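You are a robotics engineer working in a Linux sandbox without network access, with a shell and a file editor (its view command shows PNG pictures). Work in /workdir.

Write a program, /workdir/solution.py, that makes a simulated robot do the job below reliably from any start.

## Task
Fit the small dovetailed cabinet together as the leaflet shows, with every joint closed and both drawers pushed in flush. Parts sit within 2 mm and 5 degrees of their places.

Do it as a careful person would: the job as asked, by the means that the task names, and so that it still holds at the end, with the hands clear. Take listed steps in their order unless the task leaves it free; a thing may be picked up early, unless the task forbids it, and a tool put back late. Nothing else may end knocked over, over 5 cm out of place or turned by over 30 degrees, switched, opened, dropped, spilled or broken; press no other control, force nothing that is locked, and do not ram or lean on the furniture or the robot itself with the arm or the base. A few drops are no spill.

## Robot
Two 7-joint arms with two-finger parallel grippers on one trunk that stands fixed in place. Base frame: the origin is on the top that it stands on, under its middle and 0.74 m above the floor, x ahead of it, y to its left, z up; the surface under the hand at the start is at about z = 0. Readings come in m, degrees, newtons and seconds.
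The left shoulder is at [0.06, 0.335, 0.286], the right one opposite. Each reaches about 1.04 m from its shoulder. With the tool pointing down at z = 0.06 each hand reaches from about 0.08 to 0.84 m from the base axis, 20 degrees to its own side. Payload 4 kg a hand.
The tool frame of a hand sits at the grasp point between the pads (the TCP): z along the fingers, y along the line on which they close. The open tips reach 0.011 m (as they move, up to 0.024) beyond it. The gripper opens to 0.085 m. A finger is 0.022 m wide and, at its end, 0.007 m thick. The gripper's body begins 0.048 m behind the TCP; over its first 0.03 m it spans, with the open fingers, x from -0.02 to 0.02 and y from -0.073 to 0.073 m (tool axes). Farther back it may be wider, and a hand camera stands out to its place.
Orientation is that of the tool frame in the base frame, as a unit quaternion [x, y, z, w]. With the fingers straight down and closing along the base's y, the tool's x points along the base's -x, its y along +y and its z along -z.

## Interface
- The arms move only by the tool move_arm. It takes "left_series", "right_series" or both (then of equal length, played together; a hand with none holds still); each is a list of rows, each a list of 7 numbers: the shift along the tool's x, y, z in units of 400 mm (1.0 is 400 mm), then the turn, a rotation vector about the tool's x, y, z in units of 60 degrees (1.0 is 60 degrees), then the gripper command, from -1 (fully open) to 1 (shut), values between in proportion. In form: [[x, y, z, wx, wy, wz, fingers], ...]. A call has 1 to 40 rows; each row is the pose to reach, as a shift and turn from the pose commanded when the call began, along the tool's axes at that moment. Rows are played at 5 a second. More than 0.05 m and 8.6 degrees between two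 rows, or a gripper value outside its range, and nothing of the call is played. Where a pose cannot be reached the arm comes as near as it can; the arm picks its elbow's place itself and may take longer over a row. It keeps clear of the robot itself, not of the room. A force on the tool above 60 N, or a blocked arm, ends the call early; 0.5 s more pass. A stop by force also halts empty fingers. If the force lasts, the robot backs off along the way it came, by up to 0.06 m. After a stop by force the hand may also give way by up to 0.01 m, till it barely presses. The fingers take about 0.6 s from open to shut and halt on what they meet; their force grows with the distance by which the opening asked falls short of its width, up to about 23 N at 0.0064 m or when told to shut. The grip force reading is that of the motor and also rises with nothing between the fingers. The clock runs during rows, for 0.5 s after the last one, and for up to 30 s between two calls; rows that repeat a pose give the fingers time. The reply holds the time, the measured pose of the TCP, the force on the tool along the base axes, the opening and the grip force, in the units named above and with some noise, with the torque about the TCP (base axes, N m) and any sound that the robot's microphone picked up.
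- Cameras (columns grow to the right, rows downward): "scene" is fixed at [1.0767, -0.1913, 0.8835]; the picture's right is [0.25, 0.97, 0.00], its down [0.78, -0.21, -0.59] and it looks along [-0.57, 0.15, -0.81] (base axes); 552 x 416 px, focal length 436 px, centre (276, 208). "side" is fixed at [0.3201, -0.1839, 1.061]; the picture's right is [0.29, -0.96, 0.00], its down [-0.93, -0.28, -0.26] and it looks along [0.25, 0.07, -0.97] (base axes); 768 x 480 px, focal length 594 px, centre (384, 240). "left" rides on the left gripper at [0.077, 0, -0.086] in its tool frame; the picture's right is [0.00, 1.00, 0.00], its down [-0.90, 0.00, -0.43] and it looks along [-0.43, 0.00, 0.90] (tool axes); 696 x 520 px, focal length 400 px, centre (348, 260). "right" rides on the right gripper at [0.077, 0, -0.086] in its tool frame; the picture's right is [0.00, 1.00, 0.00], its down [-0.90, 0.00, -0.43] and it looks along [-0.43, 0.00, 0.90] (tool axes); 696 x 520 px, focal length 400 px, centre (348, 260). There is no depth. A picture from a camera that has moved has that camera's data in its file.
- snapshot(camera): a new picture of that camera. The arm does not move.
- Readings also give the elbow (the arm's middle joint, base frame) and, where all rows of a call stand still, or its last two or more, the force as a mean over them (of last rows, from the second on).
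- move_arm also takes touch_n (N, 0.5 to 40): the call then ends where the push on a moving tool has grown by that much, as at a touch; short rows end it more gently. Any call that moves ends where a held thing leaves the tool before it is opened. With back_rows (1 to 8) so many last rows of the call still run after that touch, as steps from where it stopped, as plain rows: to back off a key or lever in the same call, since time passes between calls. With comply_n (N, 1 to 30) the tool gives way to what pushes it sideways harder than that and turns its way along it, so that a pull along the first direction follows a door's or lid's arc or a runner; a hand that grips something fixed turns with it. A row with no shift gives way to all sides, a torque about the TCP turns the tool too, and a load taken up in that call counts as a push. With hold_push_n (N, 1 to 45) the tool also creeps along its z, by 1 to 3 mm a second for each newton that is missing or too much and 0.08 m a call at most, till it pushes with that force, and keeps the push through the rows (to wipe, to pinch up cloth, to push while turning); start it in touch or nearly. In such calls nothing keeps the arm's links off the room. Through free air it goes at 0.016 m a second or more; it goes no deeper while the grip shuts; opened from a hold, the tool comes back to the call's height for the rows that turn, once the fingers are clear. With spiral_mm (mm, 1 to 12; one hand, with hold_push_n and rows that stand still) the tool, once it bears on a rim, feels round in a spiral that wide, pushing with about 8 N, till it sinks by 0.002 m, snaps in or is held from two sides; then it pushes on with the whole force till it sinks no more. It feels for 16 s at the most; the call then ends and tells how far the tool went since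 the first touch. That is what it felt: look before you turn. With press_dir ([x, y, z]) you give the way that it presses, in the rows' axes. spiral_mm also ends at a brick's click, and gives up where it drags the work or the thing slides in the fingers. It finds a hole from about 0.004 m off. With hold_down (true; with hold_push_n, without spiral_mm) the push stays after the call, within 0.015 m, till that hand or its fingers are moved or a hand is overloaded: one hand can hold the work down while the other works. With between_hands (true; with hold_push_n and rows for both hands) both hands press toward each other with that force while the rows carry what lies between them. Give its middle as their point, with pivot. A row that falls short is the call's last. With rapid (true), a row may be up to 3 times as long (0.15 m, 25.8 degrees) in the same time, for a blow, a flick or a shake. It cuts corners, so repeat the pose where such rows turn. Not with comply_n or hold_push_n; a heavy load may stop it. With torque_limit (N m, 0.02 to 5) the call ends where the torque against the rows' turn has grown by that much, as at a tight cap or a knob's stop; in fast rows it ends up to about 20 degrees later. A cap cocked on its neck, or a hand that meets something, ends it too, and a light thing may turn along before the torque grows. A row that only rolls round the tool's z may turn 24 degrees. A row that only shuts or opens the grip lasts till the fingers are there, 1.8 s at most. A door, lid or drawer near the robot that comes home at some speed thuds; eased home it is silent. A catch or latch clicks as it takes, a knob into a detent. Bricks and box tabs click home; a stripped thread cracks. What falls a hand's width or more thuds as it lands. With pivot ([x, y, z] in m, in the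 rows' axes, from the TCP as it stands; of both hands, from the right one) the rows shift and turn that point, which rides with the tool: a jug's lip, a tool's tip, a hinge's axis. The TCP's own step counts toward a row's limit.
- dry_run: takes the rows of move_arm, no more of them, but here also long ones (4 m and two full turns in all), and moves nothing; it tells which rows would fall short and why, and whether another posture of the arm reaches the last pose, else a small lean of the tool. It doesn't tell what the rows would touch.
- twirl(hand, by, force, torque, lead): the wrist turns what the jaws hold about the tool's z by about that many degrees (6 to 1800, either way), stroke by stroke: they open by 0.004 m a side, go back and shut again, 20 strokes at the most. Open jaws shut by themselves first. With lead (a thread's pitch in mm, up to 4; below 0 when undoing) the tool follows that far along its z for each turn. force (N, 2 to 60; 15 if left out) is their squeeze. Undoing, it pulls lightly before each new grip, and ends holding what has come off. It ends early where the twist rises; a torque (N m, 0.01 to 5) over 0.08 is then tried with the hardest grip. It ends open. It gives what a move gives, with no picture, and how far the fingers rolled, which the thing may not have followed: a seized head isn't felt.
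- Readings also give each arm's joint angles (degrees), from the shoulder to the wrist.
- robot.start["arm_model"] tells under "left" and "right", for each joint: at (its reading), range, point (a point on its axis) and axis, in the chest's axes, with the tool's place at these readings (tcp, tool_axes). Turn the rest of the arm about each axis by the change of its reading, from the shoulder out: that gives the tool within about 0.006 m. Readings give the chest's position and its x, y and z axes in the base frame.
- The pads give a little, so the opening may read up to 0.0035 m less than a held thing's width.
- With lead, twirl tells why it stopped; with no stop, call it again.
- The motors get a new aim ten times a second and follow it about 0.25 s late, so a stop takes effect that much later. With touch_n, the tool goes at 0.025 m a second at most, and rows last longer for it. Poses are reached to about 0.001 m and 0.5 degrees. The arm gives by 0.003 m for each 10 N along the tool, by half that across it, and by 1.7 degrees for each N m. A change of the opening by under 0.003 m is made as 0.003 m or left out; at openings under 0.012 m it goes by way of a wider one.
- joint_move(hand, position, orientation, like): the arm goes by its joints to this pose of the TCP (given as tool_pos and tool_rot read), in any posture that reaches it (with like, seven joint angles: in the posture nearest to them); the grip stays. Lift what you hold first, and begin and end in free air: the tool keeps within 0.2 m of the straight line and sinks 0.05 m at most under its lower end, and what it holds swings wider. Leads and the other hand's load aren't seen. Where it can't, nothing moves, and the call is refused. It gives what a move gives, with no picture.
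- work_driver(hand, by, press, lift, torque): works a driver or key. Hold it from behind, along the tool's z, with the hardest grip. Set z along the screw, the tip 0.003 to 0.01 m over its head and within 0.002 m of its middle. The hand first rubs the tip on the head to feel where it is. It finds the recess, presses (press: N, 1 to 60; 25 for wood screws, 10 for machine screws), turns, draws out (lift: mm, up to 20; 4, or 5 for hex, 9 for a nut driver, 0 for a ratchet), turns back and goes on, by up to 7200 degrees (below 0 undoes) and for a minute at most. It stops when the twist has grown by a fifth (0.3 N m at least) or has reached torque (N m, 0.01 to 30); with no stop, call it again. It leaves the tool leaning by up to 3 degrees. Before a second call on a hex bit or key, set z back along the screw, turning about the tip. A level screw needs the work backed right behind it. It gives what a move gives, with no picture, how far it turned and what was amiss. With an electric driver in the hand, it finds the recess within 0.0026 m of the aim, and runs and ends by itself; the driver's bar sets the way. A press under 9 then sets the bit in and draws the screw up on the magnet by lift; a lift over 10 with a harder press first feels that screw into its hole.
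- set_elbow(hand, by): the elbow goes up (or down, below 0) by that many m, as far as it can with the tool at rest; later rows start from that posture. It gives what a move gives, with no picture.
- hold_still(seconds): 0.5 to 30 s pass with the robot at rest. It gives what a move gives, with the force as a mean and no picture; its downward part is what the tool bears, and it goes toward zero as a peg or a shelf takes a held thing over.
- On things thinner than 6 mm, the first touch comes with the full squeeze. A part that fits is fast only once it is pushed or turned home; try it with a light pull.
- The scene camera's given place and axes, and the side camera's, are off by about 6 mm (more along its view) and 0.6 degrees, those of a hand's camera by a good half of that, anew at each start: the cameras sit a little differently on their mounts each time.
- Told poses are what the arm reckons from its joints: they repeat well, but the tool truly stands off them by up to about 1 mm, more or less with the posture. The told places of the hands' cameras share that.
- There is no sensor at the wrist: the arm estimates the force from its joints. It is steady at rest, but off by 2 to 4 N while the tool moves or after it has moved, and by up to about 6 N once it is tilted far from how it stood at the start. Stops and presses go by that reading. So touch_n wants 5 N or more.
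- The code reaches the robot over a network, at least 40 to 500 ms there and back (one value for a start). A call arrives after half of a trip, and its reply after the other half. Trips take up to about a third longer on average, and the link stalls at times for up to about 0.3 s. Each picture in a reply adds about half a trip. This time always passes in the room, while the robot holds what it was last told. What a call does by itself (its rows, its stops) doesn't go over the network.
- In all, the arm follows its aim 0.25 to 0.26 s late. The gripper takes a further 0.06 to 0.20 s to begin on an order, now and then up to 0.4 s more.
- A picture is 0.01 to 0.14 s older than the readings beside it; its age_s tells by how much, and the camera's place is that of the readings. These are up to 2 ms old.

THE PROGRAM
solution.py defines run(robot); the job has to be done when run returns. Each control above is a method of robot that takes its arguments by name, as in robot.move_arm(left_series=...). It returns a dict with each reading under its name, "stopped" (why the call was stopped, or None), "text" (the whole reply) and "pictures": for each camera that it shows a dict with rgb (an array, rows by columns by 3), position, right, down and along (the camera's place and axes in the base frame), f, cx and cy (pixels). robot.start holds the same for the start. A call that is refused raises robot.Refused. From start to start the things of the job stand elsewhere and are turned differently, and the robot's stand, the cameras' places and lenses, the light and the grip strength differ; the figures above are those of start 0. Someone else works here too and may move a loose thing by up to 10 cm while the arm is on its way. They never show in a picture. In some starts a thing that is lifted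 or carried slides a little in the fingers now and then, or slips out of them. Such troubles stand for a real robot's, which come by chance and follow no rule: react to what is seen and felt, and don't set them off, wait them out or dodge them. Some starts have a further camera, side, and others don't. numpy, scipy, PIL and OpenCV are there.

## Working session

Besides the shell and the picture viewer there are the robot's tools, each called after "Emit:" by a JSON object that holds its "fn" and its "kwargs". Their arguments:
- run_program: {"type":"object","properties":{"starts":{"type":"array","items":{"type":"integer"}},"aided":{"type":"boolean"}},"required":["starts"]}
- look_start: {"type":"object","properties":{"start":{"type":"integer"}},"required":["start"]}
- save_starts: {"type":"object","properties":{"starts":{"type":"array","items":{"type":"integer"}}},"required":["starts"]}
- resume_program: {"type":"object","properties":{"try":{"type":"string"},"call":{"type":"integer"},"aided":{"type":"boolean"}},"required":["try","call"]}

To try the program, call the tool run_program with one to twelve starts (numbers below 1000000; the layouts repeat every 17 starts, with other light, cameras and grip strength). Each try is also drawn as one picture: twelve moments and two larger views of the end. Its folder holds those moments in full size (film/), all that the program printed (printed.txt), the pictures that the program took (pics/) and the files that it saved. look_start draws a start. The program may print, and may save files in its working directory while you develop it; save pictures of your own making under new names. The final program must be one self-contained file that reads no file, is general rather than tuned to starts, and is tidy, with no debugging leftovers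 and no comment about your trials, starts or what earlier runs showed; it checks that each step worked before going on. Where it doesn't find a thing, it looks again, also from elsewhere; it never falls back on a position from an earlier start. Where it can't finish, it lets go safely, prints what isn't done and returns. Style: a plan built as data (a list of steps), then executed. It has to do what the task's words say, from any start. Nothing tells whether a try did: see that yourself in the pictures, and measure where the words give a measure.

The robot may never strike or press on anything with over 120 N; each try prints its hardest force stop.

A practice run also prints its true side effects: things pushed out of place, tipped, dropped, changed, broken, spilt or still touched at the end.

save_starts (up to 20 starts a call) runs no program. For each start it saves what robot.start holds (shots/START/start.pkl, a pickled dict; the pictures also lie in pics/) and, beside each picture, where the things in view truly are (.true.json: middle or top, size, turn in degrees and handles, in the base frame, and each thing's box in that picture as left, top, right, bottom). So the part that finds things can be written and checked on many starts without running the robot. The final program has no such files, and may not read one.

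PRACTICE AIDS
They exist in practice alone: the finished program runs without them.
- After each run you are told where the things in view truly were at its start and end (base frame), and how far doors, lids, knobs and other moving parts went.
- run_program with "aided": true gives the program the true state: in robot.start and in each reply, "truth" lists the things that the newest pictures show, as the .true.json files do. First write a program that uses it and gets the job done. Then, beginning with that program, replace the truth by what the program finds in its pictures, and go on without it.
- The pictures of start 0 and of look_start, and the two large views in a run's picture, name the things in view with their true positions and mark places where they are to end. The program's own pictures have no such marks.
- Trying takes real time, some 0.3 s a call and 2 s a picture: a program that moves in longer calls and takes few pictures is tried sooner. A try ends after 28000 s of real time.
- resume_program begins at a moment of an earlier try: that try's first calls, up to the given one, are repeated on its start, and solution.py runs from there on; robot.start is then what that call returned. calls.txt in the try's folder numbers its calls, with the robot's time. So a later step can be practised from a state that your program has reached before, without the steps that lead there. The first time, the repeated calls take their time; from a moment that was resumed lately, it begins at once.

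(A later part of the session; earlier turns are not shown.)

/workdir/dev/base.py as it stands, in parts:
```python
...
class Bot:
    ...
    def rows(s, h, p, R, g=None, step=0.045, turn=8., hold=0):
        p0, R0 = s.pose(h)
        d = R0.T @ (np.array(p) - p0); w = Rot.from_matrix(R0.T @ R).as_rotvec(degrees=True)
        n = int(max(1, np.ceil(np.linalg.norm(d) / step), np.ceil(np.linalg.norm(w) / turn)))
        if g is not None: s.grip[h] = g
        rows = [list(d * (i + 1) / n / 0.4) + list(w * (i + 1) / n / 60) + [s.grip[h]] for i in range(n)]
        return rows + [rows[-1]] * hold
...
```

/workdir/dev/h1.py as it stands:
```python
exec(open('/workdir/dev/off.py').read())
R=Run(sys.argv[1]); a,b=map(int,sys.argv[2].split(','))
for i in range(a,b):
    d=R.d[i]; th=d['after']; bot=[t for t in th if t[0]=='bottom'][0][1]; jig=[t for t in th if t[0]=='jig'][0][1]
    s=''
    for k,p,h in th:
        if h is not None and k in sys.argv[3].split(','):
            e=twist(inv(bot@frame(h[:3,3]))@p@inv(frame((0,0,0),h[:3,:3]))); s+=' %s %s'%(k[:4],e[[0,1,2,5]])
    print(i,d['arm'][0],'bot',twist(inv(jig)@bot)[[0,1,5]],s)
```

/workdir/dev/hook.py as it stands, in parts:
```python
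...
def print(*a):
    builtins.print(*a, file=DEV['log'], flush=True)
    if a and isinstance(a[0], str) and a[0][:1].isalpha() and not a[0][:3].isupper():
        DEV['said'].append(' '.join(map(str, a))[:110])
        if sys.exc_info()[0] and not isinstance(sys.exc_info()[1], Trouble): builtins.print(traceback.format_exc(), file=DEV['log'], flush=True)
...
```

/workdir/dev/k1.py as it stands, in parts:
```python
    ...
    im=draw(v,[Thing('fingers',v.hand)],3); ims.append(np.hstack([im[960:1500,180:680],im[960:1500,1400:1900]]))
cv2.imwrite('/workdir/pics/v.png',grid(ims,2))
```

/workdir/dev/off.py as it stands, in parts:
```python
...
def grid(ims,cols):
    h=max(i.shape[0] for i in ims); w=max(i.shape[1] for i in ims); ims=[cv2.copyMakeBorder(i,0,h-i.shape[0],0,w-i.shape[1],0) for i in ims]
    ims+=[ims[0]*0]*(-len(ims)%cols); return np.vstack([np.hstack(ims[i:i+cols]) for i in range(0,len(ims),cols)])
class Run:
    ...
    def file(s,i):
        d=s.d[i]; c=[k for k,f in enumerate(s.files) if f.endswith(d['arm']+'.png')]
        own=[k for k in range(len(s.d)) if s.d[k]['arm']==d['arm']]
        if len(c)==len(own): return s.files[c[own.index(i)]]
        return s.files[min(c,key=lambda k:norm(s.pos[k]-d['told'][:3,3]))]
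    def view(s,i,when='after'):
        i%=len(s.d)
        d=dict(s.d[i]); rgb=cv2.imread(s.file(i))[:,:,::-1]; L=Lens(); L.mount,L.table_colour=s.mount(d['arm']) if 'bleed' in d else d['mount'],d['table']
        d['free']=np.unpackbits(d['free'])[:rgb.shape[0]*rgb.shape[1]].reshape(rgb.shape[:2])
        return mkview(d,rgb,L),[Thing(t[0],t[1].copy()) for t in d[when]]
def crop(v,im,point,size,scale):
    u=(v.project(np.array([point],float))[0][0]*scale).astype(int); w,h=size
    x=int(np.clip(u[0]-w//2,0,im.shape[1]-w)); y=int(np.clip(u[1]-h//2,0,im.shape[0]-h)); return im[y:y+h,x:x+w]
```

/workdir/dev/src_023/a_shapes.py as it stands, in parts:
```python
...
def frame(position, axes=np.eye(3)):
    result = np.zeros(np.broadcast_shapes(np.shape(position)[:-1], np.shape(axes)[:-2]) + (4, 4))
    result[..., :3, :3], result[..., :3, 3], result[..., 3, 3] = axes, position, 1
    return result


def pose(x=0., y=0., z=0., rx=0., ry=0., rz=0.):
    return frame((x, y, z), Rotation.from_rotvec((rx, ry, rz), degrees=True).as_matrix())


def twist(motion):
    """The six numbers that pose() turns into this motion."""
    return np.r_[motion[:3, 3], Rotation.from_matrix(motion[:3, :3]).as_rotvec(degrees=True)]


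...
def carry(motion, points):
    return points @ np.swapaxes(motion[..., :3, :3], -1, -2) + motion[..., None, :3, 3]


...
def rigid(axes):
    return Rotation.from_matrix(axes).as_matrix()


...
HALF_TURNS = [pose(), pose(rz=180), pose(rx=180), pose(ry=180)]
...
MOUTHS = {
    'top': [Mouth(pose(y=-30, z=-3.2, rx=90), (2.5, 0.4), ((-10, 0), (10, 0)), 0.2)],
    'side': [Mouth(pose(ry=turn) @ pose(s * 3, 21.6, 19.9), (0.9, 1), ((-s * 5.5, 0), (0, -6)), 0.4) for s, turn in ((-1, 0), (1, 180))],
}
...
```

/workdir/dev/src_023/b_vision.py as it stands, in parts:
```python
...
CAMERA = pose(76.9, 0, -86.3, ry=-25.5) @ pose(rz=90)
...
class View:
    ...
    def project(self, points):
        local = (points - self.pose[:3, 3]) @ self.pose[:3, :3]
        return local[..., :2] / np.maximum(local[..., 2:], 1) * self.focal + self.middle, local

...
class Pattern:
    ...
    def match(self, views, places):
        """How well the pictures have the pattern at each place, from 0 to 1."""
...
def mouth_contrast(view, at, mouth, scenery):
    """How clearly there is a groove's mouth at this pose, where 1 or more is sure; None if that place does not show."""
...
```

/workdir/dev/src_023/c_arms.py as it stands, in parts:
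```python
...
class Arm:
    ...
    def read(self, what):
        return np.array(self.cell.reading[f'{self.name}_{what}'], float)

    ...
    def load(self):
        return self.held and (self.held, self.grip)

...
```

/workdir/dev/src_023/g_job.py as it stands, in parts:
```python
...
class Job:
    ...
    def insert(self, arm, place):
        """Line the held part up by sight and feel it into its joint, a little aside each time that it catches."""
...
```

```bash
cd /workdir; sed -n 250,300p runs/023_start134/log.txt | cut -c1-200; python dev/h1.py 023_start134 0,42 side | cut -c1-60 | awk 'NR%2==0'
```

```text
  #165 r move_  [ 306.6 -187.   106.4] F [-1.7  2.1  1.1] w 80.4 t 239   
  #166 r joint  [ 353.5 -292.1   87. ] q [  6.  27.  -0. 122.  -1.  41.  -2.] dq 0 w 80.4 t 242   
  #167 r look 56 
     measure top [ 337.93 -290.25    5.48   -0.02    0.   -176.35] grade 0.89
  #168 r move_ {'touch_n': 9} [ 345.6 -289.3   57. ] F [0.  2.8 0.5] w 80.4 t 244   
  #169 r move_ {'touch_n': 9} [ 339.3 -290.1   22.8] F [-0.3  1.3  1.4] w 80.4 t 247   
  #170 r look 57 
     measure top [ 337.81 -290.47    5.34   -0.08   -0.05 -176.33] grade 0.86
  #171 r move_  [ 339.5 -290.1   23. ] F [-0.7  1.9  0.7] w 60.1 t 249   
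  #172 r move_  [ 339.1 -290.4   87.3] F [ 0.2  3.1 -1.9] w 60.1 t 251   
  #173 r joint  [ 371.5 -122.4  134.5] q [ 34.  24.  -1. 112.   3.  46.   9.] dq 1 w 60.1 t 254   
  #174 r joint  [240.2 -28.9 110.4] q [ 62.  28.  -2. 112.   7.  49.  21.] dq 2 w 60.1 t 256   
  #175 r look 58 
     hunt 0.87 [ 1.85 -0.68 -0.58]
     observe rel [-2.16  0.93 78.3  -0.08 -0.04 -0.12] grip [ 3.71 -0.06 17.45] jig [243.9  -32.11   0.17   0.09  -0.1  -90.06] grade 0.87 0.87 
  #176 r move_ {'touch_n': 9} [238.9 -32.9 109.5] F [-0.7  0.8  0.9] w 60.1 t 257   
  #177 r move_ {'touch_n': 9} [238.4 -33.7  94.8] F [-2.5  1.1  0.4] w 60.1 t 259   
  #178 r look 59 
     observe rel [ 2.2  -1.1  62.67  0.19 -0.04 -0.05] grip [ 3.71 -0.06 17.44] jig [243.32 -31.77   0.6   -0.07   0.   -90.44] grade 0.87 0.85 
  #179 r move_  [238.4 -33.6  94.8] F [-2.4  1.   0.4] w 60.1 t 260   
  #180 r move_ {'touch_n': 9} [238.7 -32.7  91. ] F [-1.3  1.6  8.3] w 60.1 t 262   
  #181 r look 60 
     observe rel [ 1.44 -0.84 58.94  0.03 -0.41 -0.31] grip [ 3.71 -0.07 17.43] jig [243.8  -31.75   0.72   0.02  -0.25 -90.09] grade 0.88 0.83 
     lag 3.7
  #182 r move_  [238.1 -33.8  95.4] F [-0.5  3.4 -0.4] w 60.1 t 264   
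  #183 r look 61 
     observe rel [ 2.12 -1.42 63.52  0.19 -0.17 -0.29] grip [ 3.71 -0.06 17.43] jig [243.27 -31.46   0.29   0.05   0.06 -90.43] grade 0.88 0.86 
  #184 r move_  [238.2 -33.7  95.5] F [-0.6  3.4 -0.5] w 60.1 t 265   
  #185 r move_ {'touch_n': 9} [238.9 -32.6  90.9] F [-0.8  1.   0.1] w 60.1 t 267 STOP stopped in row 7 (right hand): the force on the tool changed by as much as was asked; the commanded pose now l  
  #186 r look 62 
     observe rel [ 1.05 -0.6  58.78  0.07 -0.95 -0.27] grip [ 3.71 -0.05 17.42] jig [243.73 -31.41   0.28   0.15  -0.05 -90.02] grade 0.87 0.86 
     lag 4.2
  #187 r move_  [239.  -32.4  95.1] F [-2.   0.1  0.6] w 60.1 t 268   
  #188 l move_  [561.2 328.6 755. ] F [-0.7 -1.1 -1.6] w 85.3 t 269   
  #189 l joint  [381.5  19.8 223.3] q [ 29.  36.  -0.  79. -22.  85. -43.] dq 0 w 85.3 t 272   
  #190 l move_  [382.   20.  223.7] F [-0.8  1.2 -0.5] w 85.3 t 273   
  #191 l look 63 
  #192 r move_  [239.  -32.4  95. ] F [-2.   0.1  0.6] w 60.1 t 274   
WITNESS True
  #193 r look 64 
  #194 l look 65 
     observe rel [ 1.05 -0.68 63.09  0.31 -0.77 -0.13] grip [ 3.78 -0.07 17.22] jig [243.75 -31.93   0.5    0.02   0.01 -90.08] grade 0.86 0.80 W
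  #195 r move_  [238.2 -33.2  94.8] F [-0.8 -0.1 -0.7] w 60.1 t 276   
  #196 r move_ {'touch_n': 9} [238.6 -33.1  89.9] F [-2.7  1.1  5.5] w 60.1 t 278   
  #197 r look 66 
  #198 l look 67 
     observe rel [ 1.17 -0.63 58.29 -0.06 -2.37 -0.16] grip [ 3.77 -0.03 17.3 ] jig [243.87 -31.54   0.32   0.64   0.35 -90.04] grade 0.80 0.78 W
     lag 5.4
  #199 r move_  [238.7 -33.3  95.1] F [-1.6  0.2 -0.7] w 60.1 t 280   
  #200 r look 68 
  #201 l look 69 
1 r bot [0. 0. 0.] 
3 r bot [0. 0. 0.] 
5 r bot [0. 0. 0.] 
7 r bot [ 0.07 -0.04  0.03] 
9 r bot [ 0.16 -0.82 -0.68] 
11 r bot [ 0.59 -1.4  -0.87]  side [0.35 0.03 0.   0.46]
13 r bot [ 0.59 -1.4  -0.93]  side [0.4  0.01 0.   0.48]
15 r bot [ 0.67 -1.81 -0.6 ]  side [0.4  0.01 0.   0.48]
17 r bot [ 0.83 -2.71  0.13]  side [ 0.33  0.16 -0.    0.37]
19 r bot [ 0.83 -2.71  0.13]  side [ 0.33  0.16 -0.    0.37]
21 r bot [ 0.8  -2.77  0.02]  side [ 0.33  0.16 -0.    0.37]
23 r bot [ 0.8  -2.71  0.09]  side [0.2  0.08 0.   0.43] sid
25 r bot [ 0.91 -2.69  0.01]  side [0.06 0.02 0.   0.49] sid
27 r bot [ 0.86 -2.72  0.09]  side [-0.05 -0.02  0.    0.54]
29 r bot [ 0.89 -2.69  0.01]  side [-0.1  -0.06  0.    0.55]
31 r bot [ 0.8  -2.92  0.26]  side [-0.1  -0.05  0.    0.55]
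33 r bot [ 0.78 -2.93  0.35]  side [-0.11 -0.09  0.    0.53]
35 r bot [ 0.82 -2.94  0.29]  side [-0.03 -0.01  0.    0.52]
37 r bot [ 0.92 -3.39  0.21]  side [-0.06 -0.03  0.    0.51]
39 r bot [ 0.87 -3.54  0.14]  side [-0.07 -0.14  0.    0.5 ]
41 r bot [ 0.93 -4.35 -0.1 ]  side [-0.06 -0.2   0.    0.47]
```

```bash
cd /workdir; ls runs/023_start134 | head -20; sed -n 172,182p runs/023_start134/calls.txt | cut -c1-420
```

```text
calls.txt
film
film.png
log.txt
pics
printed.txt
solution.py
views.pkl
172 251.4 s move_arm
173 253.5 s joint_move
174 255.5 s joint_move
175 255.6 s snapshot
176 257.4 s move_arm
177 259.0 s move_arm
178 259.0 s snapshot
179 260.3 s move_arm
180 262.2 s move_arm
181 262.3 s snapshot
182 263.6 s move_arm
```

```bash
cd /workdir; cat > dev/h2.py <<'E'
exec(open('/workdir/dev/off.py').read())
R=Run(sys.argv[1]); a,b=map(int,sys.argv[2].split(','))
for i in range(a,b):
    d=R.d[i]; 
    for w in ('before','after'):
        th=d[w]; bot=[t for t in th if t[0]=='bottom'][0][1]; top=[t for t in th if t[0]==sys.argv[3]][0][1]
        print(i,d['arm'][0],w,'bot',twist(bot),'part',twist(top)[:3],'hand',twist(d['told']@inv(CAMERA))[:3])
E
python dev/h2.py 023_start134 54,62 top; grep -h "dq" runs/023_start*/log.txt | sed 's/.*dq \([0-9]*\).*/\1/' | sort -n | uniq -c
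```

```text
54 r before bot [240.23 -31.11  14.24   0.01  -0.06 -90.4 ] part [ 341.41 -291.77    4.48] hand [167.69 -30.77 154.94]
54 r after bot [240.97 -31.13  14.84   0.12  -0.11 -90.29] part [ 341.41 -291.77    4.48] hand [167.69 -30.77 154.94]
55 r before bot [240.97 -31.13  14.84   0.12  -0.11 -90.29] part [ 341.41 -291.77    4.48] hand [ 306.36 -189.    107.01]
55 r after bot [240.97 -31.13  14.84   0.12  -0.11 -90.29] part [ 340.03 -292.66    5.94] hand [ 306.36 -189.    107.01]
56 r before bot [240.97 -31.13  14.84   0.12  -0.11 -90.29] part [ 340.03 -292.66    5.94] hand [ 351.41 -292.09   87.09]
56 r after bot [240.97 -31.13  14.84   0.12  -0.11 -90.29] part [ 337.93 -290.25    5.48] hand [ 351.41 -292.09   87.09]
57 r before bot [240.97 -31.13  14.84   0.12  -0.11 -90.29] part [ 337.93 -290.25    5.48] hand [ 337.06 -290.37   22.88]
57 r after bot [240.97 -31.13  14.84   0.12  -0.11 -90.29] part [ 337.81 -290.47    5.34] hand [ 337.06 -290.37   22.88]
58 r before bot [240.97 -31.13  14.84   0.12  -0.11 -90.29] part [239.74 -32.9   92.67] hand [239.77 -31.23 110.34]
58 r after bot [238.93 -32.78  14.2    0.1   -0.1  -90.24] part [239.69 -30.63  92.51] hand [239.77 -31.23 110.34]
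59 r before bot [238.93 -32.78  14.2    0.1   -0.1  -90.24] part [237.47 -34.73  77.3 ] hand [237.52 -35.31  95.13]
59 r after bot [238.55 -32.58  14.65  -0.06  -0.   -90.36] part [237.48 -34.72  77.32] hand [237.52 -35.31  95.13]
60 r before bot [238.55 -32.58  14.65  -0.06  -0.   -90.36] part [237.85 -33.77  73.68] hand [237.9  -34.23  91.5 ]
60 r after bot [238.87 -32.48  14.75   0.03  -0.25 -90.23] part [237.84 -33.77  73.68] hand [237.9  -34.23  91.5 ]
61 r before bot [238.87 -32.48  14.75   0.03  -0.25 -90.23] part [237.23 -34.44  77.84] hand [237.29 -35.05  95.66]
61 r after bot [238.66 -32.25  14.33   0.06   0.06 -90.14] part [237.24 -34.45  77.85] hand [237.29 -35.05  95.66]
    133 0
    271 1
    129 2
     70 3
     36 4
     10 5
      2 8
      4 9
      1 11
      1 13
      1 31
      1 36
      1 41
      2 51
      2 60
      2 62
      1 67
      1 74
      1 84
```

```bash
cd /workdir; cat > dev/h3.py <<'E'
exec(open('/workdir/dev/off.py').read())
import re,json
for run in sys.argv[1:]:
    R=Run(run); last={}; rows=[]
    for l in open(R.path+'/log.txt'):
        if m:=re.match(r'  #(\d+) ([rl]) (move_|joint)[^\[]*\[([^\]]*)\]',l): last[m[2]]=(np.array(m[4].split(),float),m[3])
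        elif m:=re.match(r'  #(\d+) ([rl]) look (\d+)',l):
            i=int(m[3])
            if i<len(R.d) and m[2] in last:
                H=R.d[i]['told']@inv(CAMERA); raw=1000*np.array(json.load(open(R.file(i)[:-3]+'json'))['position'])
                rows.append((m[2],i,last[m[2]][1],H[:3,3]-last[m[2]][0],H,raw-R.d[i]['told'][:3,3]))
    for arm in 'rl':
        rs=[r for r in rows if r[0]==arm]
        if not rs: continue
        D=np.array([r[3] for r in rs]); A=np.array([np.c_[np.eye(3),r[4][:3,:3]] for r in rs])
        x=np.linalg.lstsq(A.reshape(-1,6),D.ravel(),rcond=None)[0]
        print(run,arm,len(rs),'origin',rs[0][5],'mean',D.mean(0),'sd',D.std(0),'base+tool fit',x,'res',(D-A@x).std(0))
E
python dev/h3.py 023_start134 023_start133 023_start125 023_start126 023_start127 023_start128 023_start129 023_start130 023_start132 023_start137
```

```text
023_start134 r 142 origin [ 1.13  0.03 -2.66] mean [-0.9  -0.76  0.07] sd [0.63 0.65 0.23] base+tool fit [-0.8  -0.14  2.22 -1.03 -0.11  2.17] res [0.16 0.18 0.16]
023_start134 l 67 origin [ 0.02 -0.6   0.52] mean [-1.41 -0.65 -0.43] sd [0.61 0.82 0.37] base+tool fit [-2.06 -0.52 -5.55 -2.08  0.39 -4.73] res [0.6  0.75 0.39]
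023_start133 r 71 origin [ 0.57  0.32 -0.85] mean [ 0.07 -0.68 -0.03] sd [0.32 0.73 0.36] base+tool fit [-0.23 -0.51 -0.48  0.33  0.45 -0.58] res [0.41 0.44 0.31]
023_start133 l 109 origin [ 0.37 -0.35  0.85] mean [-0.24 -0.24 -0.24] sd [0.18 0.25 0.2 ] base+tool fit [-0.23 -0.21 -0.41 -0.09  0.02 -0.16] res [0.18 0.24 0.2 ]
023_start125 r 46 origin [ 0.13 -0.2  -0.68] mean [ 0.11 -0.16  0.03] sd [0.22 0.18 0.27] base+tool fit [ 0.09 -0.12  0.19 -0.07 -0.01  0.18] res [0.19 0.19 0.27]
023_start125 l 40 origin [-0.69  0.16  0.72] mean [ 0.11 -0.13 -0.16] sd [0.29 0.33 0.19] base+tool fit [ 0.19 -0.11 -1.02 -0.13 -0.07 -0.87] res [0.25 0.3  0.2 ]
023_start126 r 82 origin [ 0.19  0.64 -0.63] mean [-0.15 -0.1  -0.2 ] sd [0.24 0.2  0.28] base+tool fit [-0.14 -0.07 -0.11 -0.06 -0.02  0.1 ] res [0.23 0.19 0.28]
023_start126 l 16 origin [ 0.97 -0.25  1.07] mean [-0.78 -0.04 -0.11] sd [0.61 0.33 0.27] base+tool fit [  35.25  -68.11 -256.41  -67.54   34.51 -256.66] res [0.19 0.18 0.29]
023_start127 r 68 origin [ 0.13  0.33 -0.44] mean [-0.16  0.22 -0.27] sd [0.16 0.19 0.2 ] base+tool fit [-0.19  0.2  -0.28 -0.09 -0.02 -0.01] res [0.15 0.19 0.2 ]
023_start127 l 31 origin [0.51 0.17 0.9 ] mean [-0.11  0.16 -0.69] sd [0.61 0.84 0.74] base+tool fit [ 0.1  -0.04 -1.25  0.49  0.1  -0.66] res [0.59 0.78 0.63]
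023_start128 r 75 origin [-0.29 -0.37 -0.61] mean [-0.01 -0.13 -0.08] sd [0.21 0.17 0.24] base+tool fit [-0.03 -0.07 -0.04 -0.1  -0.06  0.05] res [0.2  0.16 0.24]
023_start128 l 10 origin [0.11 0.71 0.31] mean [ 0.14  0.32 -0.49] sd [0.31 0.29 0.67] base+tool fit [ -1.84  -0.95 -77.92 -36.17   0.87 -68.5 ] res [0.31 0.21 0.67]
023_start129 r 41 origin [-0.42 -0.1  -0.53] mean [-0.   -0.14 -0.05] sd [0.19 0.17 0.21] base+tool fit [-0.02 -0.11  0.19 -0.03  0.02  0.24] res [0.18 0.17 0.21]
023_start129 l 48 origin [0.49 0.52 0.6 ] mean [-0.44 -0.03  0.01] sd [0.24 0.22 0.19] base+tool fit [-0.4  -0.02 -0.27 -0.07 -0.05 -0.28] res [0.23 0.23 0.19]
023_start130 r 32 origin [-0.63  0.22 -0.93] mean [ 0.12 -0.09  0.18] sd [0.16 0.15 0.18] base+tool fit [ 0.04 -0.04  0.13 -0.07  0.12 -0.05] res [0.13 0.14 0.18]
023_start130 l 76 origin [0.51 0.3  0.62] mean [0.03 0.22 0.18] sd [0.26 0.28 0.25] base+tool fit [-0.01  0.15 -0.12 -0.16  0.06 -0.29] res [0.24 0.27 0.25]
023_start132 r 45 origin [ 0.47 -0.09 -0.91] mean [-0.14  0.12  0.3 ] sd [0.2  0.15 0.23] base+tool fit [-0.11  0.17  0.35 -0.07 -0.08  0.05] res [0.18 0.15 0.24]
023_start132 l 47 origin [-0.26 -0.82  0.45] mean [0.12 0.09 0.07] sd [0.18 0.32 0.31] base+tool fit [ 0.16  0.12  0.51 -0.01  0.03  0.47] res [0.18 0.26 0.32]
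023_start137 r 37 origin [ 0.34  0.31 -0.57] mean [ 0.07  0.05 -0.03] sd [0.18 0.2  0.16] base+tool fit [ 0.07  0.05  0.14 -0.02 -0.07  0.18] res [0.16 0.19 0.16]
023_start137 l 46 origin [ 0.43 -0.38  0.62] mean [-0.19 -0.15 -0.12] sd [0.22 0.21 0.22] base+tool fit [-0.22 -0.16 -0.63 -0.01 -0.04 -0.52] res [0.2  0.19 0.21]
```

Emit:
{"fn": "save_starts", "kwargs": {"starts": [134,133,126,117,151,168,185,202,219,236,253,270,287,304,321,338,355,372,389,406]}}

```text
shots/134: start.pkl, pics/000_scene.true.json, pics/000_right.true.json, pics/000_left.true.json, pics/000_side.true.json
shots/133: start.pkl, pics/000_scene.true.json, pics/000_right.true.json, pics/000_left.true.json, pics/000_side.true.json
shots/126: start.pkl, pics/000_scene.true.json, pics/000_right.true.json, pics/000_left.true.json, pics/000_side.true.json
shots/117: start.pkl, pics/000_scene.true.json, pics/000_right.true.json, pics/000_left.true.json, pics/000_side.true.json
shots/151: start.pkl, pics/000_scene.true.json, pics/000_right.true.json, pics/000_left.true.json, pics/000_side.true.json
shots/168: start.pkl, pics/000_scene.true.json, pics/000_right.true.json, pics/000_left.true.json, pics/000_side.true.json
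shots/185: start.pkl, pics/000_scene.true.json, pics/000_right.true.json, pics/000_left.true.json, pics/000_side.true.json
shots/202: start.pkl, pics/000_scene.true.json, pics/000_right.true.json, pics/000_left.true.json, pics/000_side.true.json
shots/219: start.pkl, pics/000_scene.true.json, pics/000_right.true.json, pics/000_left.true.json, pics/000_side.true.json
shots/236: start.pkl, pics/000_scene.true.json, pics/000_right.true.json, pics/000_left.true.json, pics/000_side.true.json
shots/253: start.pkl, pics/000_scene.true.json, pics/000_right.true.json, pics/000_left.true.json, pics/000_side.true.json
shots/270: start.pkl, pics/000_scene.true.json, pics/000_right.true.json, pics/000_left.true.json, pics/000_side.true.json
shots/287: start.pkl, pics/000_scene.true.json, pics/000_right.true.json, pics/000_left.true.json, pics/000_side.true.json
shots/304: start.pkl, pics/000_scene.true.json, pics/000_right.true.json, pics/000_left.true.json, pics/000_side.true.json
shots/321: start.pkl, pics/000_scene.true.json, pics/000_right.true.json, pics/000_left.true.json, pics/000_side.true.json
shots/338: start.pkl, pics/000_scene.true.json, pics/000_right.true.json, pics/000_left.true.json, pics/000_side.true.json
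shots/355: start.pkl, pics/000_scene.true.json, pics/000_right.true.json, pics/000_left.true.json, pics/000_side.true.json
shots/372: start.pkl, pics/000_scene.true.json, pics/000_right.true.json, pics/000_left.true.json, pics/000_side.true.json
shots/389: start.pkl, pics/000_scene.true.json, pics/000_right.true.json, pics/000_left.true.json, pics/000_side.true.json
shots/406: start.pkl, pics/000_scene.true.json, pics/000_right.true.json, pics/000_left.true.json, pics/000_side.true.json
```

```bash
cd /workdir; cat > dev/h4.py <<'E'
exec(open('/workdir/dev/off.py').read())
for f in sorted(glob.glob('/workdir/shots/*/start.pkl'),key=lambda f:int(f.split('/')[-2])):
    s=pickle.load(open(f,'rb')); o=''
    for n in ('right','left'):
        p=s['pictures'][n]; T=frame(1000*np.array(p['position']),rigid(np.array([p[k] for k in ('right','down','along')]).T))
        H=frame(1000*np.array(s[n+'_tool_pos']),Rotation.from_quat(s[n+'_tool_rot']).as_matrix())
        o+=' %s f%.0f'%(np.round(twist(inv(H)@T@inv(CAMERA)),1),p['f'])
    print(f.split('/')[-2],o)
print(s['right_tool_rot'],s['right_tool_pos'],{k:v for k,v in s['pictures']['right'].items() if k!='rgb'})
E
python dev/h4.py
```

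```text
0  [-0.4  0.6  0.9  0.  -0.1 -0.1] f400 [-0.3 -0.8 -1.   0.   0.  -0. ] f400
1  [-0.1 -0.   0.7 -0.   0.1  0. ] f400 [ 0.9 -0.2 -0.1 -0.1  0.1  0.1] f400
2  [-0.5 -0.5  0.9 -0.   0.   0. ] f400 [ 0.7  0.2 -1.2 -0.   0.  -0.1] f400
3  [ 0.3 -0.4  1.2  0.   0.   0. ] f400 [ 0.3  0.9 -0.9 -0.   0.   0.1] f400
4  [ 0.1  0.1  0.6 -0.  -0.1 -0. ] f400 [-0.7  0.5 -0.8 -0.1  0.  -0. ] f400
5  [-0.1 -0.5  1.1  0.   0.1 -0.1] f400 [ 0.6  0.4 -0.8 -0.   0.1  0. ] f400
6  [-0.1 -0.5  0.8 -0.1  0.  -0. ] f400 [ 0.5  0.3 -0.6 -0.1  0.  -0. ] f400
7  [ 0.7  0.3  1.2  0.1 -0.   0. ] f400 [-0.5  0.5 -0.8  0.  -0.   0. ] f400
8  [-0.4  0.6  0.6 -0.1 -0.   0. ] f400 [-0.7 -0.3 -0.5 -0.  -0.   0. ] f400
9  [-0.   0.5  0.4 -0.  -0.1  0.1] f400 [-2.  -0.5  1.3 -0.  -0.  -0. ] f400
10  [ 0.1  0.5  1.1 -0.1  0.2  0. ] f400 [-0.7 -0.3 -0.8 -0.   0.1  0. ] f400
11  [-0.5  0.4  1.   0.  -0.   0. ] f400 [-0.2 -0.6 -0.7 -0.1  0.  -0. ] f400
12  [ 0.1 -0.4  0.5 -0.  -0.1  0. ] f400 [ 0.5  0.5 -1.  -0.  -0.1 -0. ] f400
13  [-0.8  0.1  0.9  0.1  0.1  0. ] f400 [-0.1 -0.8 -0.7  0.1  0.   0.1] f400
14  [-0.5 -0.3  0.9  0.  -0.  -0. ] f400 [ 0.8 -0.2 -0.9  0.   0.  -0.1] f400
15  [-0.3  0.4  0.6 -0.   0.  -0.1] f400 [-0.4 -0.5 -0.5  0.   0.1 -0.1] f400
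16  [-0.1  0.7  0.8 -0.   0.1 -0. ] f400 [-0.5 -0.3 -1.  -0.1  0.1 -0.1] f400
17  [ 0.1 -0.4  0.8  0.   0.  -0. ] f400 [ 0.9  0.2 -0.8  0.1 -0.  -0. ] f400
18  [0.6 0.1 0.8 0.1 0.  0.1] f400 [-0.6  0.2 -0.5  0.1  0.   0. ] f400
19  [ 0.2 -0.4  0.5 -0.1  0.   0.1] f400 [ 0.3  0.8 -0.7 -0.1 -0.1  0.1] f400
25  [ 0.2 -0.4  0.6  0.  -0.  -0.1] f400 [ 0.3  1.  -0.7  0.  -0.1 -0.1] f400
33  [ 0.1  0.5  0.5  0.  -0.   0.1] f400 [-0.7 -0.3 -0.4 -0.   0.   0.1] f400
34  [-0.3 -0.2  0.5 -0.   0.   0. ] f400 [-0.1 -0.6 -0.6  0.   0.1  0.1] f400
50  [ 0.5  0.   0.6  0.  -0.1 -0. ] f400 [-0.4  0.7 -0.8 -0.  -0.  -0. ] f400
101  [ 0.6  0.3  0.6 -0.   0.1 -0. ] f400 [-1.   0.2 -0.6 -0.1 -0.   0. ] f400
117  [ 0.5  0.2  0.8  0.  -0.  -0. ] f400 [-0.7  0.7 -1.   0.   0.1 -0. ] f400
126  [-0.2  0.6  0.6  0.  -0.  -0. ] f400 [-1.  -0.3 -1.1  0.   0.   0.1] f400
133  [-0.6  0.3  0.8 -0.   0.  -0.1] f400 [-0.4 -0.3 -0.9 -0.1  0.  -0.1] f400
134  [-1.1  0.   2.7 -0.   0.   0.1] f400 [-0.  -0.6 -0.5 -0.  -0.   0. ] f400
151  [-0.6  0.1  0.3 -0.   0.1 -0. ] f400 [ 0.3 -0.3 -0.6  0.   0.1 -0.1] f400
168  [ 0.3  0.2  0.7 -0.   0.  -0.1] f400 [-0.5 -0.2 -0.6  0.   0.1  0. ] f400
185  [-0.6 -0.   0.5  0.   0.   0. ] f400 [-0.  -0.5 -0.4  0.1  0.  -0. ] f400
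202  [ 0.   0.1  0.7  0.  -0.   0. ] f400 [-0.8 -0.1 -0.7  0.  -0.1  0. ] f400
219  [ 0.1  0.4  0.7 -0.1  0.1 -0. ] f400 [-0.3 -0.1 -0.7 -0.   0.1  0. ] f400
236  [-0.4 -0.2  0.5 -0.1 -0.1  0. ] f400 [ 0.3  0.2 -0.3 -0.1 -0.  -0. ] f400
253  [-0.   0.7  0.7  0.1  0.1  0.1] f400 [-0.6 -0.5 -0.6 -0.   0.   0.1] f400
270  [0.5 0.2 0.9 0.  0.1 0.1] f400 [-0.4  0.6 -0.8 -0.1  0.1  0. ] f400
287  [ 0.1  0.2  0.4  0.   0.1 -0. ] f400 [-0.7  0.3 -0.6 -0.1  0.  -0. ] f400
304  [-0.3 -0.2  0.5 -0.   0.  -0.1] f400 [ 0.7  0.1 -0.4  0.   0.  -0. ] f400
321  [ 0.  -0.3  0.7  0.   0.1  0. ] f400 [ 0.8 -0.  -0.5  0.   0.   0.1] f400
338  [-0.2 -0.4  0.6  0.  -0.1 -0. ] f400 [ 0.5  0.6 -0.5 -0.  -0.  -0. ] f400
355  [-0.5 -0.2  0.9 -0.   0.  -0.1] f400 [ 0.6 -0.4 -0.4 -0.   0.   0. ] f400
372  [0.5 0.4 1.  0.  0.1 0. ] f400 [-0.7  0.6 -0.6 -0.   0.1 -0. ] f400
389  [ 0.2  0.6  0.9  0.  -0.  -0. ] f400 [ 1.  -0.1  0.4  0.  -0.1  0. ] f400
406  [ 0.3  0.4  0.7 -0.   0.   0.1] f400 [-0.7 -0.2 -0.8  0.   0.  -0. ] f400
1000  [-0.6 -0.2  0.8 -0.   0.   0.1] f400 [-0.1 -0.8 -0.8 -0.1  0.  -0. ] f400
54321  [-0.3 -0.8  0.6  0.  -0.   0. ] f400 [-0.6 -0.1  1.8  0.1  0.  -0.1] f400
777777  [-0.5 -0.6  0.7 -0.1 -0.  -0. ] f400 [ 0.6 -0.1 -0.7  0.  -0.   0. ] f400
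[0.001, 1.0, -0.001, 0.001] [0.4762, -0.3397, 0.3048] {'position': array([ 0.4 , -0.34,  0.39]), 'right': array([ 0.,  1., -0.]), 'down': array([ 0.9 , -0.  ,  0.43]), 'along': array([ 0.43, -0.  , -0.9 ]), 'f': 400.5, 'cx': 348.0, 'cy': 260.0, 'age_s': 0.095}
```

```bash
cd /workdir; grep -h "ORIENT top" runs/01[6-9]*/log.txt runs/02*/log.txt | sed 's/np.float32(\([0-9]*\.[0-9]\{0,2\}\)[0-9e-]*)/\1/g; s/ORIENT top //' | tr '\n' ' '; echo; grep -h "ORIENT side" runs/02*/log.txt | sed 's/np.float32(\([0-9]*\.[0-9]\{0,1\}\)[0-9e-]*)/\1/g; s/ORIENT side //; s/[0-9]: //g' | tr '\n' ' '; echo; grep -n -B6 "ORIENT top" runs/023_start133/log.txt | cut -c1-120
```

```text
{0: 0.00, 3: 0.03, 1: 0.45, 2: 0.02} {0: 0.43, 3: 0.01} {0: 0.43, 3: 0.01} {0: 0.40, 3: 0.00} {1: 0.02, 2: 0.01} {0: 0.48, 3: 0.07} {0: 0.17, 3: 0.03} {0: 0.18, 3: 0.00, 1: 0.14, 2: 0.02} {1: 0.18, 2: 0.01} {0: 0.19, 3: 0.01} {0: 0.37, 3: 0.02} {0: 0.18, 3: 0.02, 1: 0.02, 2: 0.05} {0: 0.40, 3: 0.24, 1: 1.42, 2: 0.30} {} {3: 0.49} {1: 0.11, 2: 0.08} {1: 0.21, 2: 0.37} {0: 2.74, 3: 0.18} {0: 2.42, 3: 0.16} {0: 1.47, 3: 0.14} {0: 1.96, 3: 0.05} {0: 3.13, 3: 0.23} {1: 0.35, 2: 0.07} {0: 0.87, 3: 0.52, 1: 0.13, 2: 0.06} {0: 2.14, 3: 0.24} {0: 0.19, 3: 0.08, 1: 0.91, 2: 0.15} {0: 1.76, 3: 0.18} {0: 3.32, 3: 0.08} {1: 0.16, 2: 0.29} {0: 3.01, 3: 0.06} {0: 0.86, 3: 0.11, 1: 0.38, 2: 0.06} {0: 0.42, 3: 0.43, 1: 2.35, 2: 0.12} {0: 0.44, 3: 0.14, 1: 0.67, 2: 0.18} {1: 0.83, 2: 0.09} {0: 1.21, 3: 0.04} {0: 0.31, 3: 0.13, 1: 2.59, 2: 0.12} {} {} {1: 2.32, 2: 0.10} {0: 1.63, 3: 0.21} {0: 1.07, 3: 0.12} {0: 0.39, 3: 0.31} {1: 1.03, 2: 0.20} {0: 5.66, 3: 0.92} {0: 2.98, 3: 0.28} {0: 1.36, 3: 0.14} {0: 2.28, 3: 0.20} 
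{2.6, 0.1, 0.1, 0.2} {0.4, 0.3} {2.5, 0.2, 0.2, 0.0} {2.5, 0.3, 0.4, 0.2} {2.7, 0.1, 0.1, 0.1} {2.2, 0.2, 0.2, 0.2} {2.4, 0.2, 0.2, 0.0} {2.1, 0.2, 0.3, 0.2} {2.7, 0.0, 0.0, 0.1} {2.1, 0.1, 0.2, 0.2} {3.3, 0.3, 0.3, 0.0} {2.4, 0.1, 0.1, 0.3} {1.2, 0.1, 0.0, 0.0} {2.6, 0.1, 0.0, 0.2} {1.9, 0.4, 0.1, 0.9} {0.5, 0.2} {0.3, 0.2} {0.1, 0.0} {0.0, 0.1} {0.2, 0.0} {0.2, 0.2} {0.4, 0.2} {3.1, 0.1, 0.0, 0.2} {2.2, 0.3, 0.4, 0.1} {3.1, 0.2, 0.2, 0.3} {0.4, 0.4} {0.3, 0.0, 1.7, 0.2} {0.3, 0.5, 1.9, 0.3} {3.1, 0.0, 0.0, 0.2} {2.2, 0.4, 0.3, 0.0} {3.1, 0.0, 0.0, 0.1} {1.8, 0.3, 0.4, 0.0} {2.8, 0.1, 0.1, 0.1} {2.2, 0.2, 0.2, 0.2} {2.9, 0.3, 0.3, 0.1} {1.8, 0.2, 0.2, 0.0} {2.7, 0.0, 0.0, 0.1} {2.0, 0.2, 0.3, 0.1} {3.2, 0.2, 0.3, 0.1} {1.6, 0.2, 0.3, 0.0} {2.8, 0.3, 0.3, 0.1} {1.7, 0.2, 0.3, 0.2} {3.1, 0.1, 0.1, 0.1} {2.1, 0.2, 0.3, 0.2} {2.6, 0.1, 0.0, 0.0} {2.0, 0.3, 0.3, 0.0} {3.2, 0.1, 0.0, 0.2} {2.2, 0.2, 0.3, 0.2} {2.4, 0.1, 0.2, 0.1} {2.1, 0.2, 0.3, 0.1} {2.7, 0.3, 0.3, 0.1} {1.7, 0.1, 0.1, 0.1} {2.5, 0.0, 0.0, 0.1} {2.0, 0.2, 0.3, 0.1} {0.3, 0.0, 1.8, 0.2} {0.2, 0.3, 2.6, 0.2} {3.1, 0.0, 0.0, 0.1} {2.4, 0.2, 0.2, 0.1} {2.8, 0.0, 0.0, 0.1} {2.6, 0.1, 0.2, 0.4} {3.0, 0.0, 0.0, 0.2} {2.5, 0.3, 0.3, 0.0} {2.5, 0.1, 0.1, 0.2} {2.4, 0.3, 0.3, 0.0} {3.1, 0.2, 0.2, 0.0} {0.4, 0.4} 
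218-===== fit ('top',)
219-  #143 r move_  [166.8 -30.  153.9] F [-0.3 -0.8 -0.1] w 84.8 t 237   
220-  #144 r joint  [ 225.5 -156.2  106.5] q [ 26.  27.  -0. 125. -19.  52. -21.] dq 0 w 84.8 t 242   
221-  #145 r move_  [ 225.5 -156.1  106.7] F [ 0.2 -1.4  0.6] w 84.8 t 244   
222-  #146 r look 43 
223-     measure top [ 117.08 -127.96    5.66    0.04   -0.06 -118.89] grade 0.93
224:ORIENT top {1: np.float32(1.0365295), 2: np.float32(0.20748377)}
--
524-===== fit ('top',)
525-  #346 l move_  [182.2 -75.2 154.5] F [ 0.3 -1.3 -0.2] w 84.8 t 518   
526-  #347 l joint  [315.5 -47.1 144.8] q [ 48.  45.  -0.  75. -12.  83. -24.] dq 0 w 85.3 t 522   
527-  #348 l move_  [315.4 -47.1 144.7] F [-2.6 -0.2  0. ] w 84.8 t 523   
528-  #349 l look 132 
529-     measure top [245.43 -32.69  72.94  -0.93   0.31  90.46] grade 0.92
530:ORIENT top {0: np.float32(5.6689715), 3: np.float32(0.922817)}
```

```bash
cd /workdir; cat > dev/h5.py <<'E'
exec(open('/workdir/dev/off.py').read())
import re
ims=[]
for run in sorted(glob.glob('/workdir/runs/02[1-3]_start*')):
    L=open(run+'/log.txt').read().split('\n'); R=None
    for n,l in enumerate(L):
        if l.startswith('ORIENT top'):
            k=n-1
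            while not L[k].startswith(('=====','ORIENT','PICK')):
                if m:=re.match(r'  #\d+ . look (\d+)',L[k]):
                    R=R or Run(run); v,th=R.view(int(m[1])); top=[t for t in th if t.kind=='top'][0]
                    best=None
                    for turn in HALF_TURNS:
                        at=top.pose@turn@MOUTHS['top'][0].frame
                        c=mouth_contrast(v,at,MOUTHS['top'][0],th)
                        if c is not None and (best is None or c>best[0]): best=(c,at)
                    if best:
                        im=cv2.resize(((v.rgb[:,:,::-1]**0.7)*255).astype(np.uint8),None,fx=3,fy=3,interpolation=cv2.INTER_CUBIC)
                        im=crop(v,im,best[1][:3,3],(240,130),3).copy(); cv2.putText(im,'%s %.2f'%(run.split('start')[1],best[0]),(3,16),0,.55,(0,255,255),1); ims.append(im)
                k-=1
cv2.imwrite('/workdir/pics/v.png',grid(ims,6))
E
python dev/h5.py
```

```text
(no output)
```

View /workdir/pics/v.png

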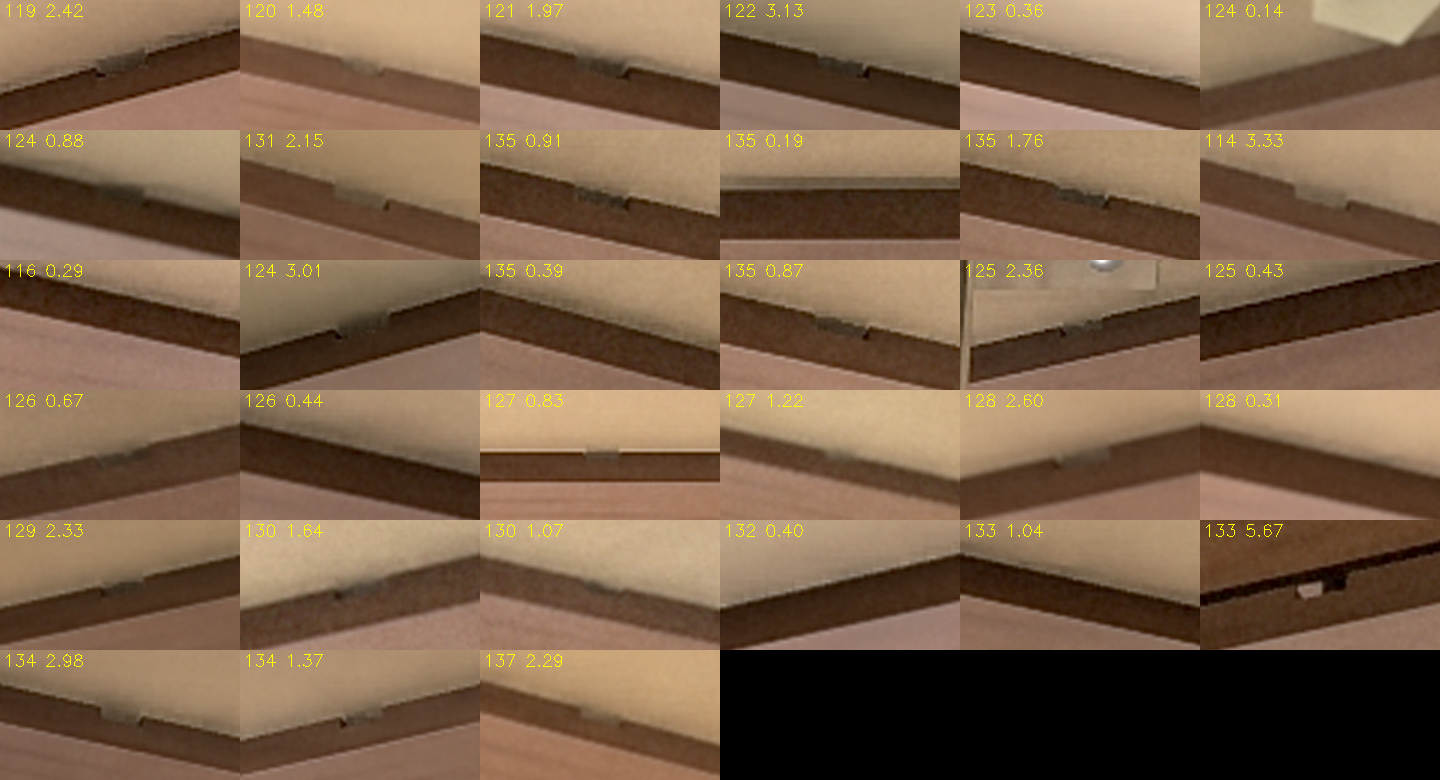

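```bash
cd /workdir; cat > dev/h6.py <<'E'
exec(open('/workdir/dev/off.py').read())
import re
out=[]
for run in sorted(glob.glob('/workdir/runs/02[0-3]_start*')):
    L=open(run+'/log.txt').read().split('\n'); R=None
    for n,l in enumerate(L):
        if m0:=re.match('ORIENT (top|side)',l):
            kind=m0[1]; k=n-1
            while not L[k].startswith(('=====','ORIENT','PICK')):
                if m:=re.match(r'  #\d+ . look (\d+)',L[k]):
                    R=R or Run(run); v,th=R.view(int(m[1]))
                    for top in [t for t in th if t.kind==kind]:
                      for turn in HALF_TURNS:
                       for mouth in MOUTHS[kind]:
                        at=top.pose@turn@mouth.frame
                        c=mouth_contrast(v,at,mouth,th)
                        if c is not None and norm(at[:3,3]-v.pose[:3,3])<320:
                            patch=np.array(list(itertools.product((-1, 0, 1), repeat=2))) * mouth.size
                            cols=[cv2.remap(v.light,v.project(carry(at,np.insert(patch+mid,2,0,axis=1)))[0][None].astype(np.float32),None,cv2.INTER_LINEAR).mean((0,1))**(1/2.2) for mid in ((0,0),*mouth.beside)]
                            out.append((run.split('/')[-1],kind,c,np.array(cols)))
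                k-=1
pickle.dump(out,open('/workdir/dev/mouths.pkl','wb'))
for kind in ('top','side'):
  for o in sorted((o for o in out if o[1]==kind and (0.25 if kind=='top' else 0.45)<o[2]<1.7),key=lambda o:o[2]):
    c=o[3]; print(o[0],kind,'%.2f'%o[2],(c[0]*255).round(),((c[0]-c[1])*255).round(),((c[0]-c[2])*255).round(),' '.join('%.2f'%(abs(np.log(c[1:]+f)-np.log(c[0]+f)).max(1).min()*(0.15+f)/0.16/MOUTHS[kind][0].contrast) for f in (.05,.1,.3)))
E
python dev/h6.py
```

```text
020_start103 top 0.25 [47. 31. 21.] [-2. -2. -1.] [-2. -2. -1.] 0.24 0.24 0.25
020_start103 top 0.25 [43. 21. 10.] [ 0. -0.  1.] [-2. -1. -1.] 0.17 0.14 0.10
023_start134 top 0.28 [50. 27. 15.] [3. 2. 1.] [-1. -1. -1.] 0.23 0.20 0.16
022_start116 top 0.29 [41. 20. 10.] [-1.  0.  1.] [-3. -1. -0.] 0.28 0.22 0.16
023_start132 top 0.31 [37. 19.  8.] [-1. -1. -1.] [-2. -1. -1.] 0.22 0.19 0.16
023_start128 top 0.31 [45. 25. 12.] [2. 1. 1.] [2. 1. 1.] 0.23 0.23 0.24
021_start123 top 0.36 [39. 21. 10.] [-2. -2. -1.] [3. 2. 1.] 0.27 0.25 0.24
022_start135 top 0.39 [38. 21. 10.] [1. 1. 1.] [0. 1. 1.] 0.26 0.21 0.15
023_start132 top 0.40 [27. 13.  6.] [-1. -1. -0.] [-1. -1. -2.] 0.31 0.26 0.20
023_start125 top 0.42 [23. 11.  5.] [2. 2. 1.] [-1.  0. -1.] 0.23 0.17 0.12
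023_start125 top 0.43 [32. 16.  7.] [-1. -0.  1.] [-1.  0.  1.] 0.26 0.20 0.14
020_start112 top 0.44 [45. 23. 13.] [-3. -2. -1.] [-38. -37. -28.] 0.40 0.37 0.34
023_start126 top 0.44 [26. 13.  5.] [1. 1. 1.] [0. 0. 1.] 0.25 0.23 0.16
021_start124 top 0.53 [40. 21. 10.] [-0. -0. -1.] [-1. -1. -1.] 0.38 0.30 0.23
023_start126 top 0.67 [42. 30. 18.] [-4.  3.  3.] [-1.  4.  5.] 0.55 0.48 0.45
023_start127 top 0.83 [60. 42. 27.] [2. 6. 5.] [2. 8. 6.] 0.79 0.79 0.79
022_start135 top 0.87 [41. 29. 17.] [-6.  2.  3.] [-1.  6.  7.] 0.70 0.71 0.74
021_start124 top 0.88 [28. 19. 10.] [-2.  3.  2.] [-3.  2.  2.] 0.58 0.48 0.38
021_start135 top 0.91 [38. 27. 15.] [-8.  0.  2.] [-4.  4.  4.] 0.93 0.88 0.69
023_start133 top 0.92 [44. 23.  9.] [-2. -2. -2.] [-2. -2. -2.] 0.64 0.52 0.39
020_start103 top 1.00 [74. 55. 37.] [2. 8. 7.] [4. 9. 8.] 0.97 0.95 0.91
023_start133 top 1.04 [23. 11.  5.] [-3. -2. -2.] [-2. -1. -2.] 0.57 0.43 0.29
023_start130 top 1.07 [69. 54. 37.] [3. 9. 8.] [1. 7. 8.] 1.04 1.02 1.00
023_start127 top 1.22 [79. 61. 41.] [ 9. 12. 10.] [ 7. 11.  9.] 1.20 1.20 1.18
023_start134 top 1.37 [60. 44. 31.] [3. 9. 9.] [2. 8. 8.] 1.26 1.19 1.08
021_start120 top 1.48 [86. 64. 43.] [ 8. 14. 12.] [ 9. 16. 13.] 1.46 1.46 1.51
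023_start130 top 1.64 [56. 43. 31.] [ 3.  9. 11.] [3. 8. 9.] 1.51 1.42 1.28
020_start118 side 0.45 [62. 51. 32.] [12. 12.  8.] [-11.  -9.  -7.] 0.45 0.47 0.55
023_start126 side 0.46 [167. 145. 114.] [17. 20. 20.] [-32. -28. -24.] 0.53 0.60 0.77
021_start120 side 0.47 [179. 153. 117.] [20. 24. 22.] [-29. -27. -24.] 0.54 0.62 0.84
021_start119 side 0.47 [238. 198. 155.] [24. 29. 27.] [-16. -40. -33.] 0.55 0.64 0.88
020_start118 side 0.48 [42. 31. 15.] [11.  9.  5.] [-8. -6. -4.] 0.43 0.45 0.47
020_start118 side 0.48 [51. 41. 27.] [-18. -17. -12.] [-9. -8. -6.] 0.46 0.46 0.49
020_start118 side 0.49 [44. 32. 17.] [10.  8.  5.] [-10.  -7.  -4.] 0.49 0.51 0.55
020_start118 side 0.50 [47. 35. 18.] [14. 12.  7.] [-9. -7. -5.] 0.45 0.47 0.51
021_start119 side 0.50 [197. 155. 113.] [-25. -27. -25.] [-55. -53. -47.] 0.58 0.66 0.89
020_start118 side 0.50 [121. 104.  77.] [73. 68. 57.] [-27. -21. -14.] 0.58 0.67 0.91
021_start121 side 0.50 [188. 161. 119.] [94. 85. 68.] [22. 26. 22.] 0.58 0.65 0.85
020_start118 side 0.50 [127. 111.  82.] [62. 58. 47.] [-29. -22. -16.] 0.59 0.68 0.94
020_start118 side 0.58 [39. 28. 14.] [10.  8.  4.] [-9. -6. -4.] 0.48 0.49 0.51
020_start118 side 0.73 [111.  90.  61.] [19. 20. 16.] [44. 40. 32.] 0.77 0.80 0.89
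020_start118 side 0.93 [109.  89.  62.] [-34. -35. -29.] [-47. -45. -36.] 1.02 1.12 1.34
020_start118 side 0.96 [83. 67. 48.] [-34. -33. -24.] [-39. -34. -25.] 1.07 1.18 1.44
020_start118 side 1.07 [25. 19. 11.] [-68. -61. -47.] [-15. -10.  -6.] 1.03 1.00 0.95
020_start118 side 1.15 [86. 73. 53.] [-49. -44. -32.] [-84. -73. -54.] 1.30 1.44 1.83
020_start118 side 1.31 [87. 71. 52.] [-53. -50. -37.] [-58. -53. -39.] 1.46 1.63 2.06
020_start118 side 1.47 [72. 58. 41.] [-57. -53. -40.] [-53. -47. -35.] 1.59 1.74 2.17
022_start114 side 1.65 [113.  93.  75.] [-101.  -94.  -77.] [-100.  -90.  -72.] 1.92 2.20 2.98
```

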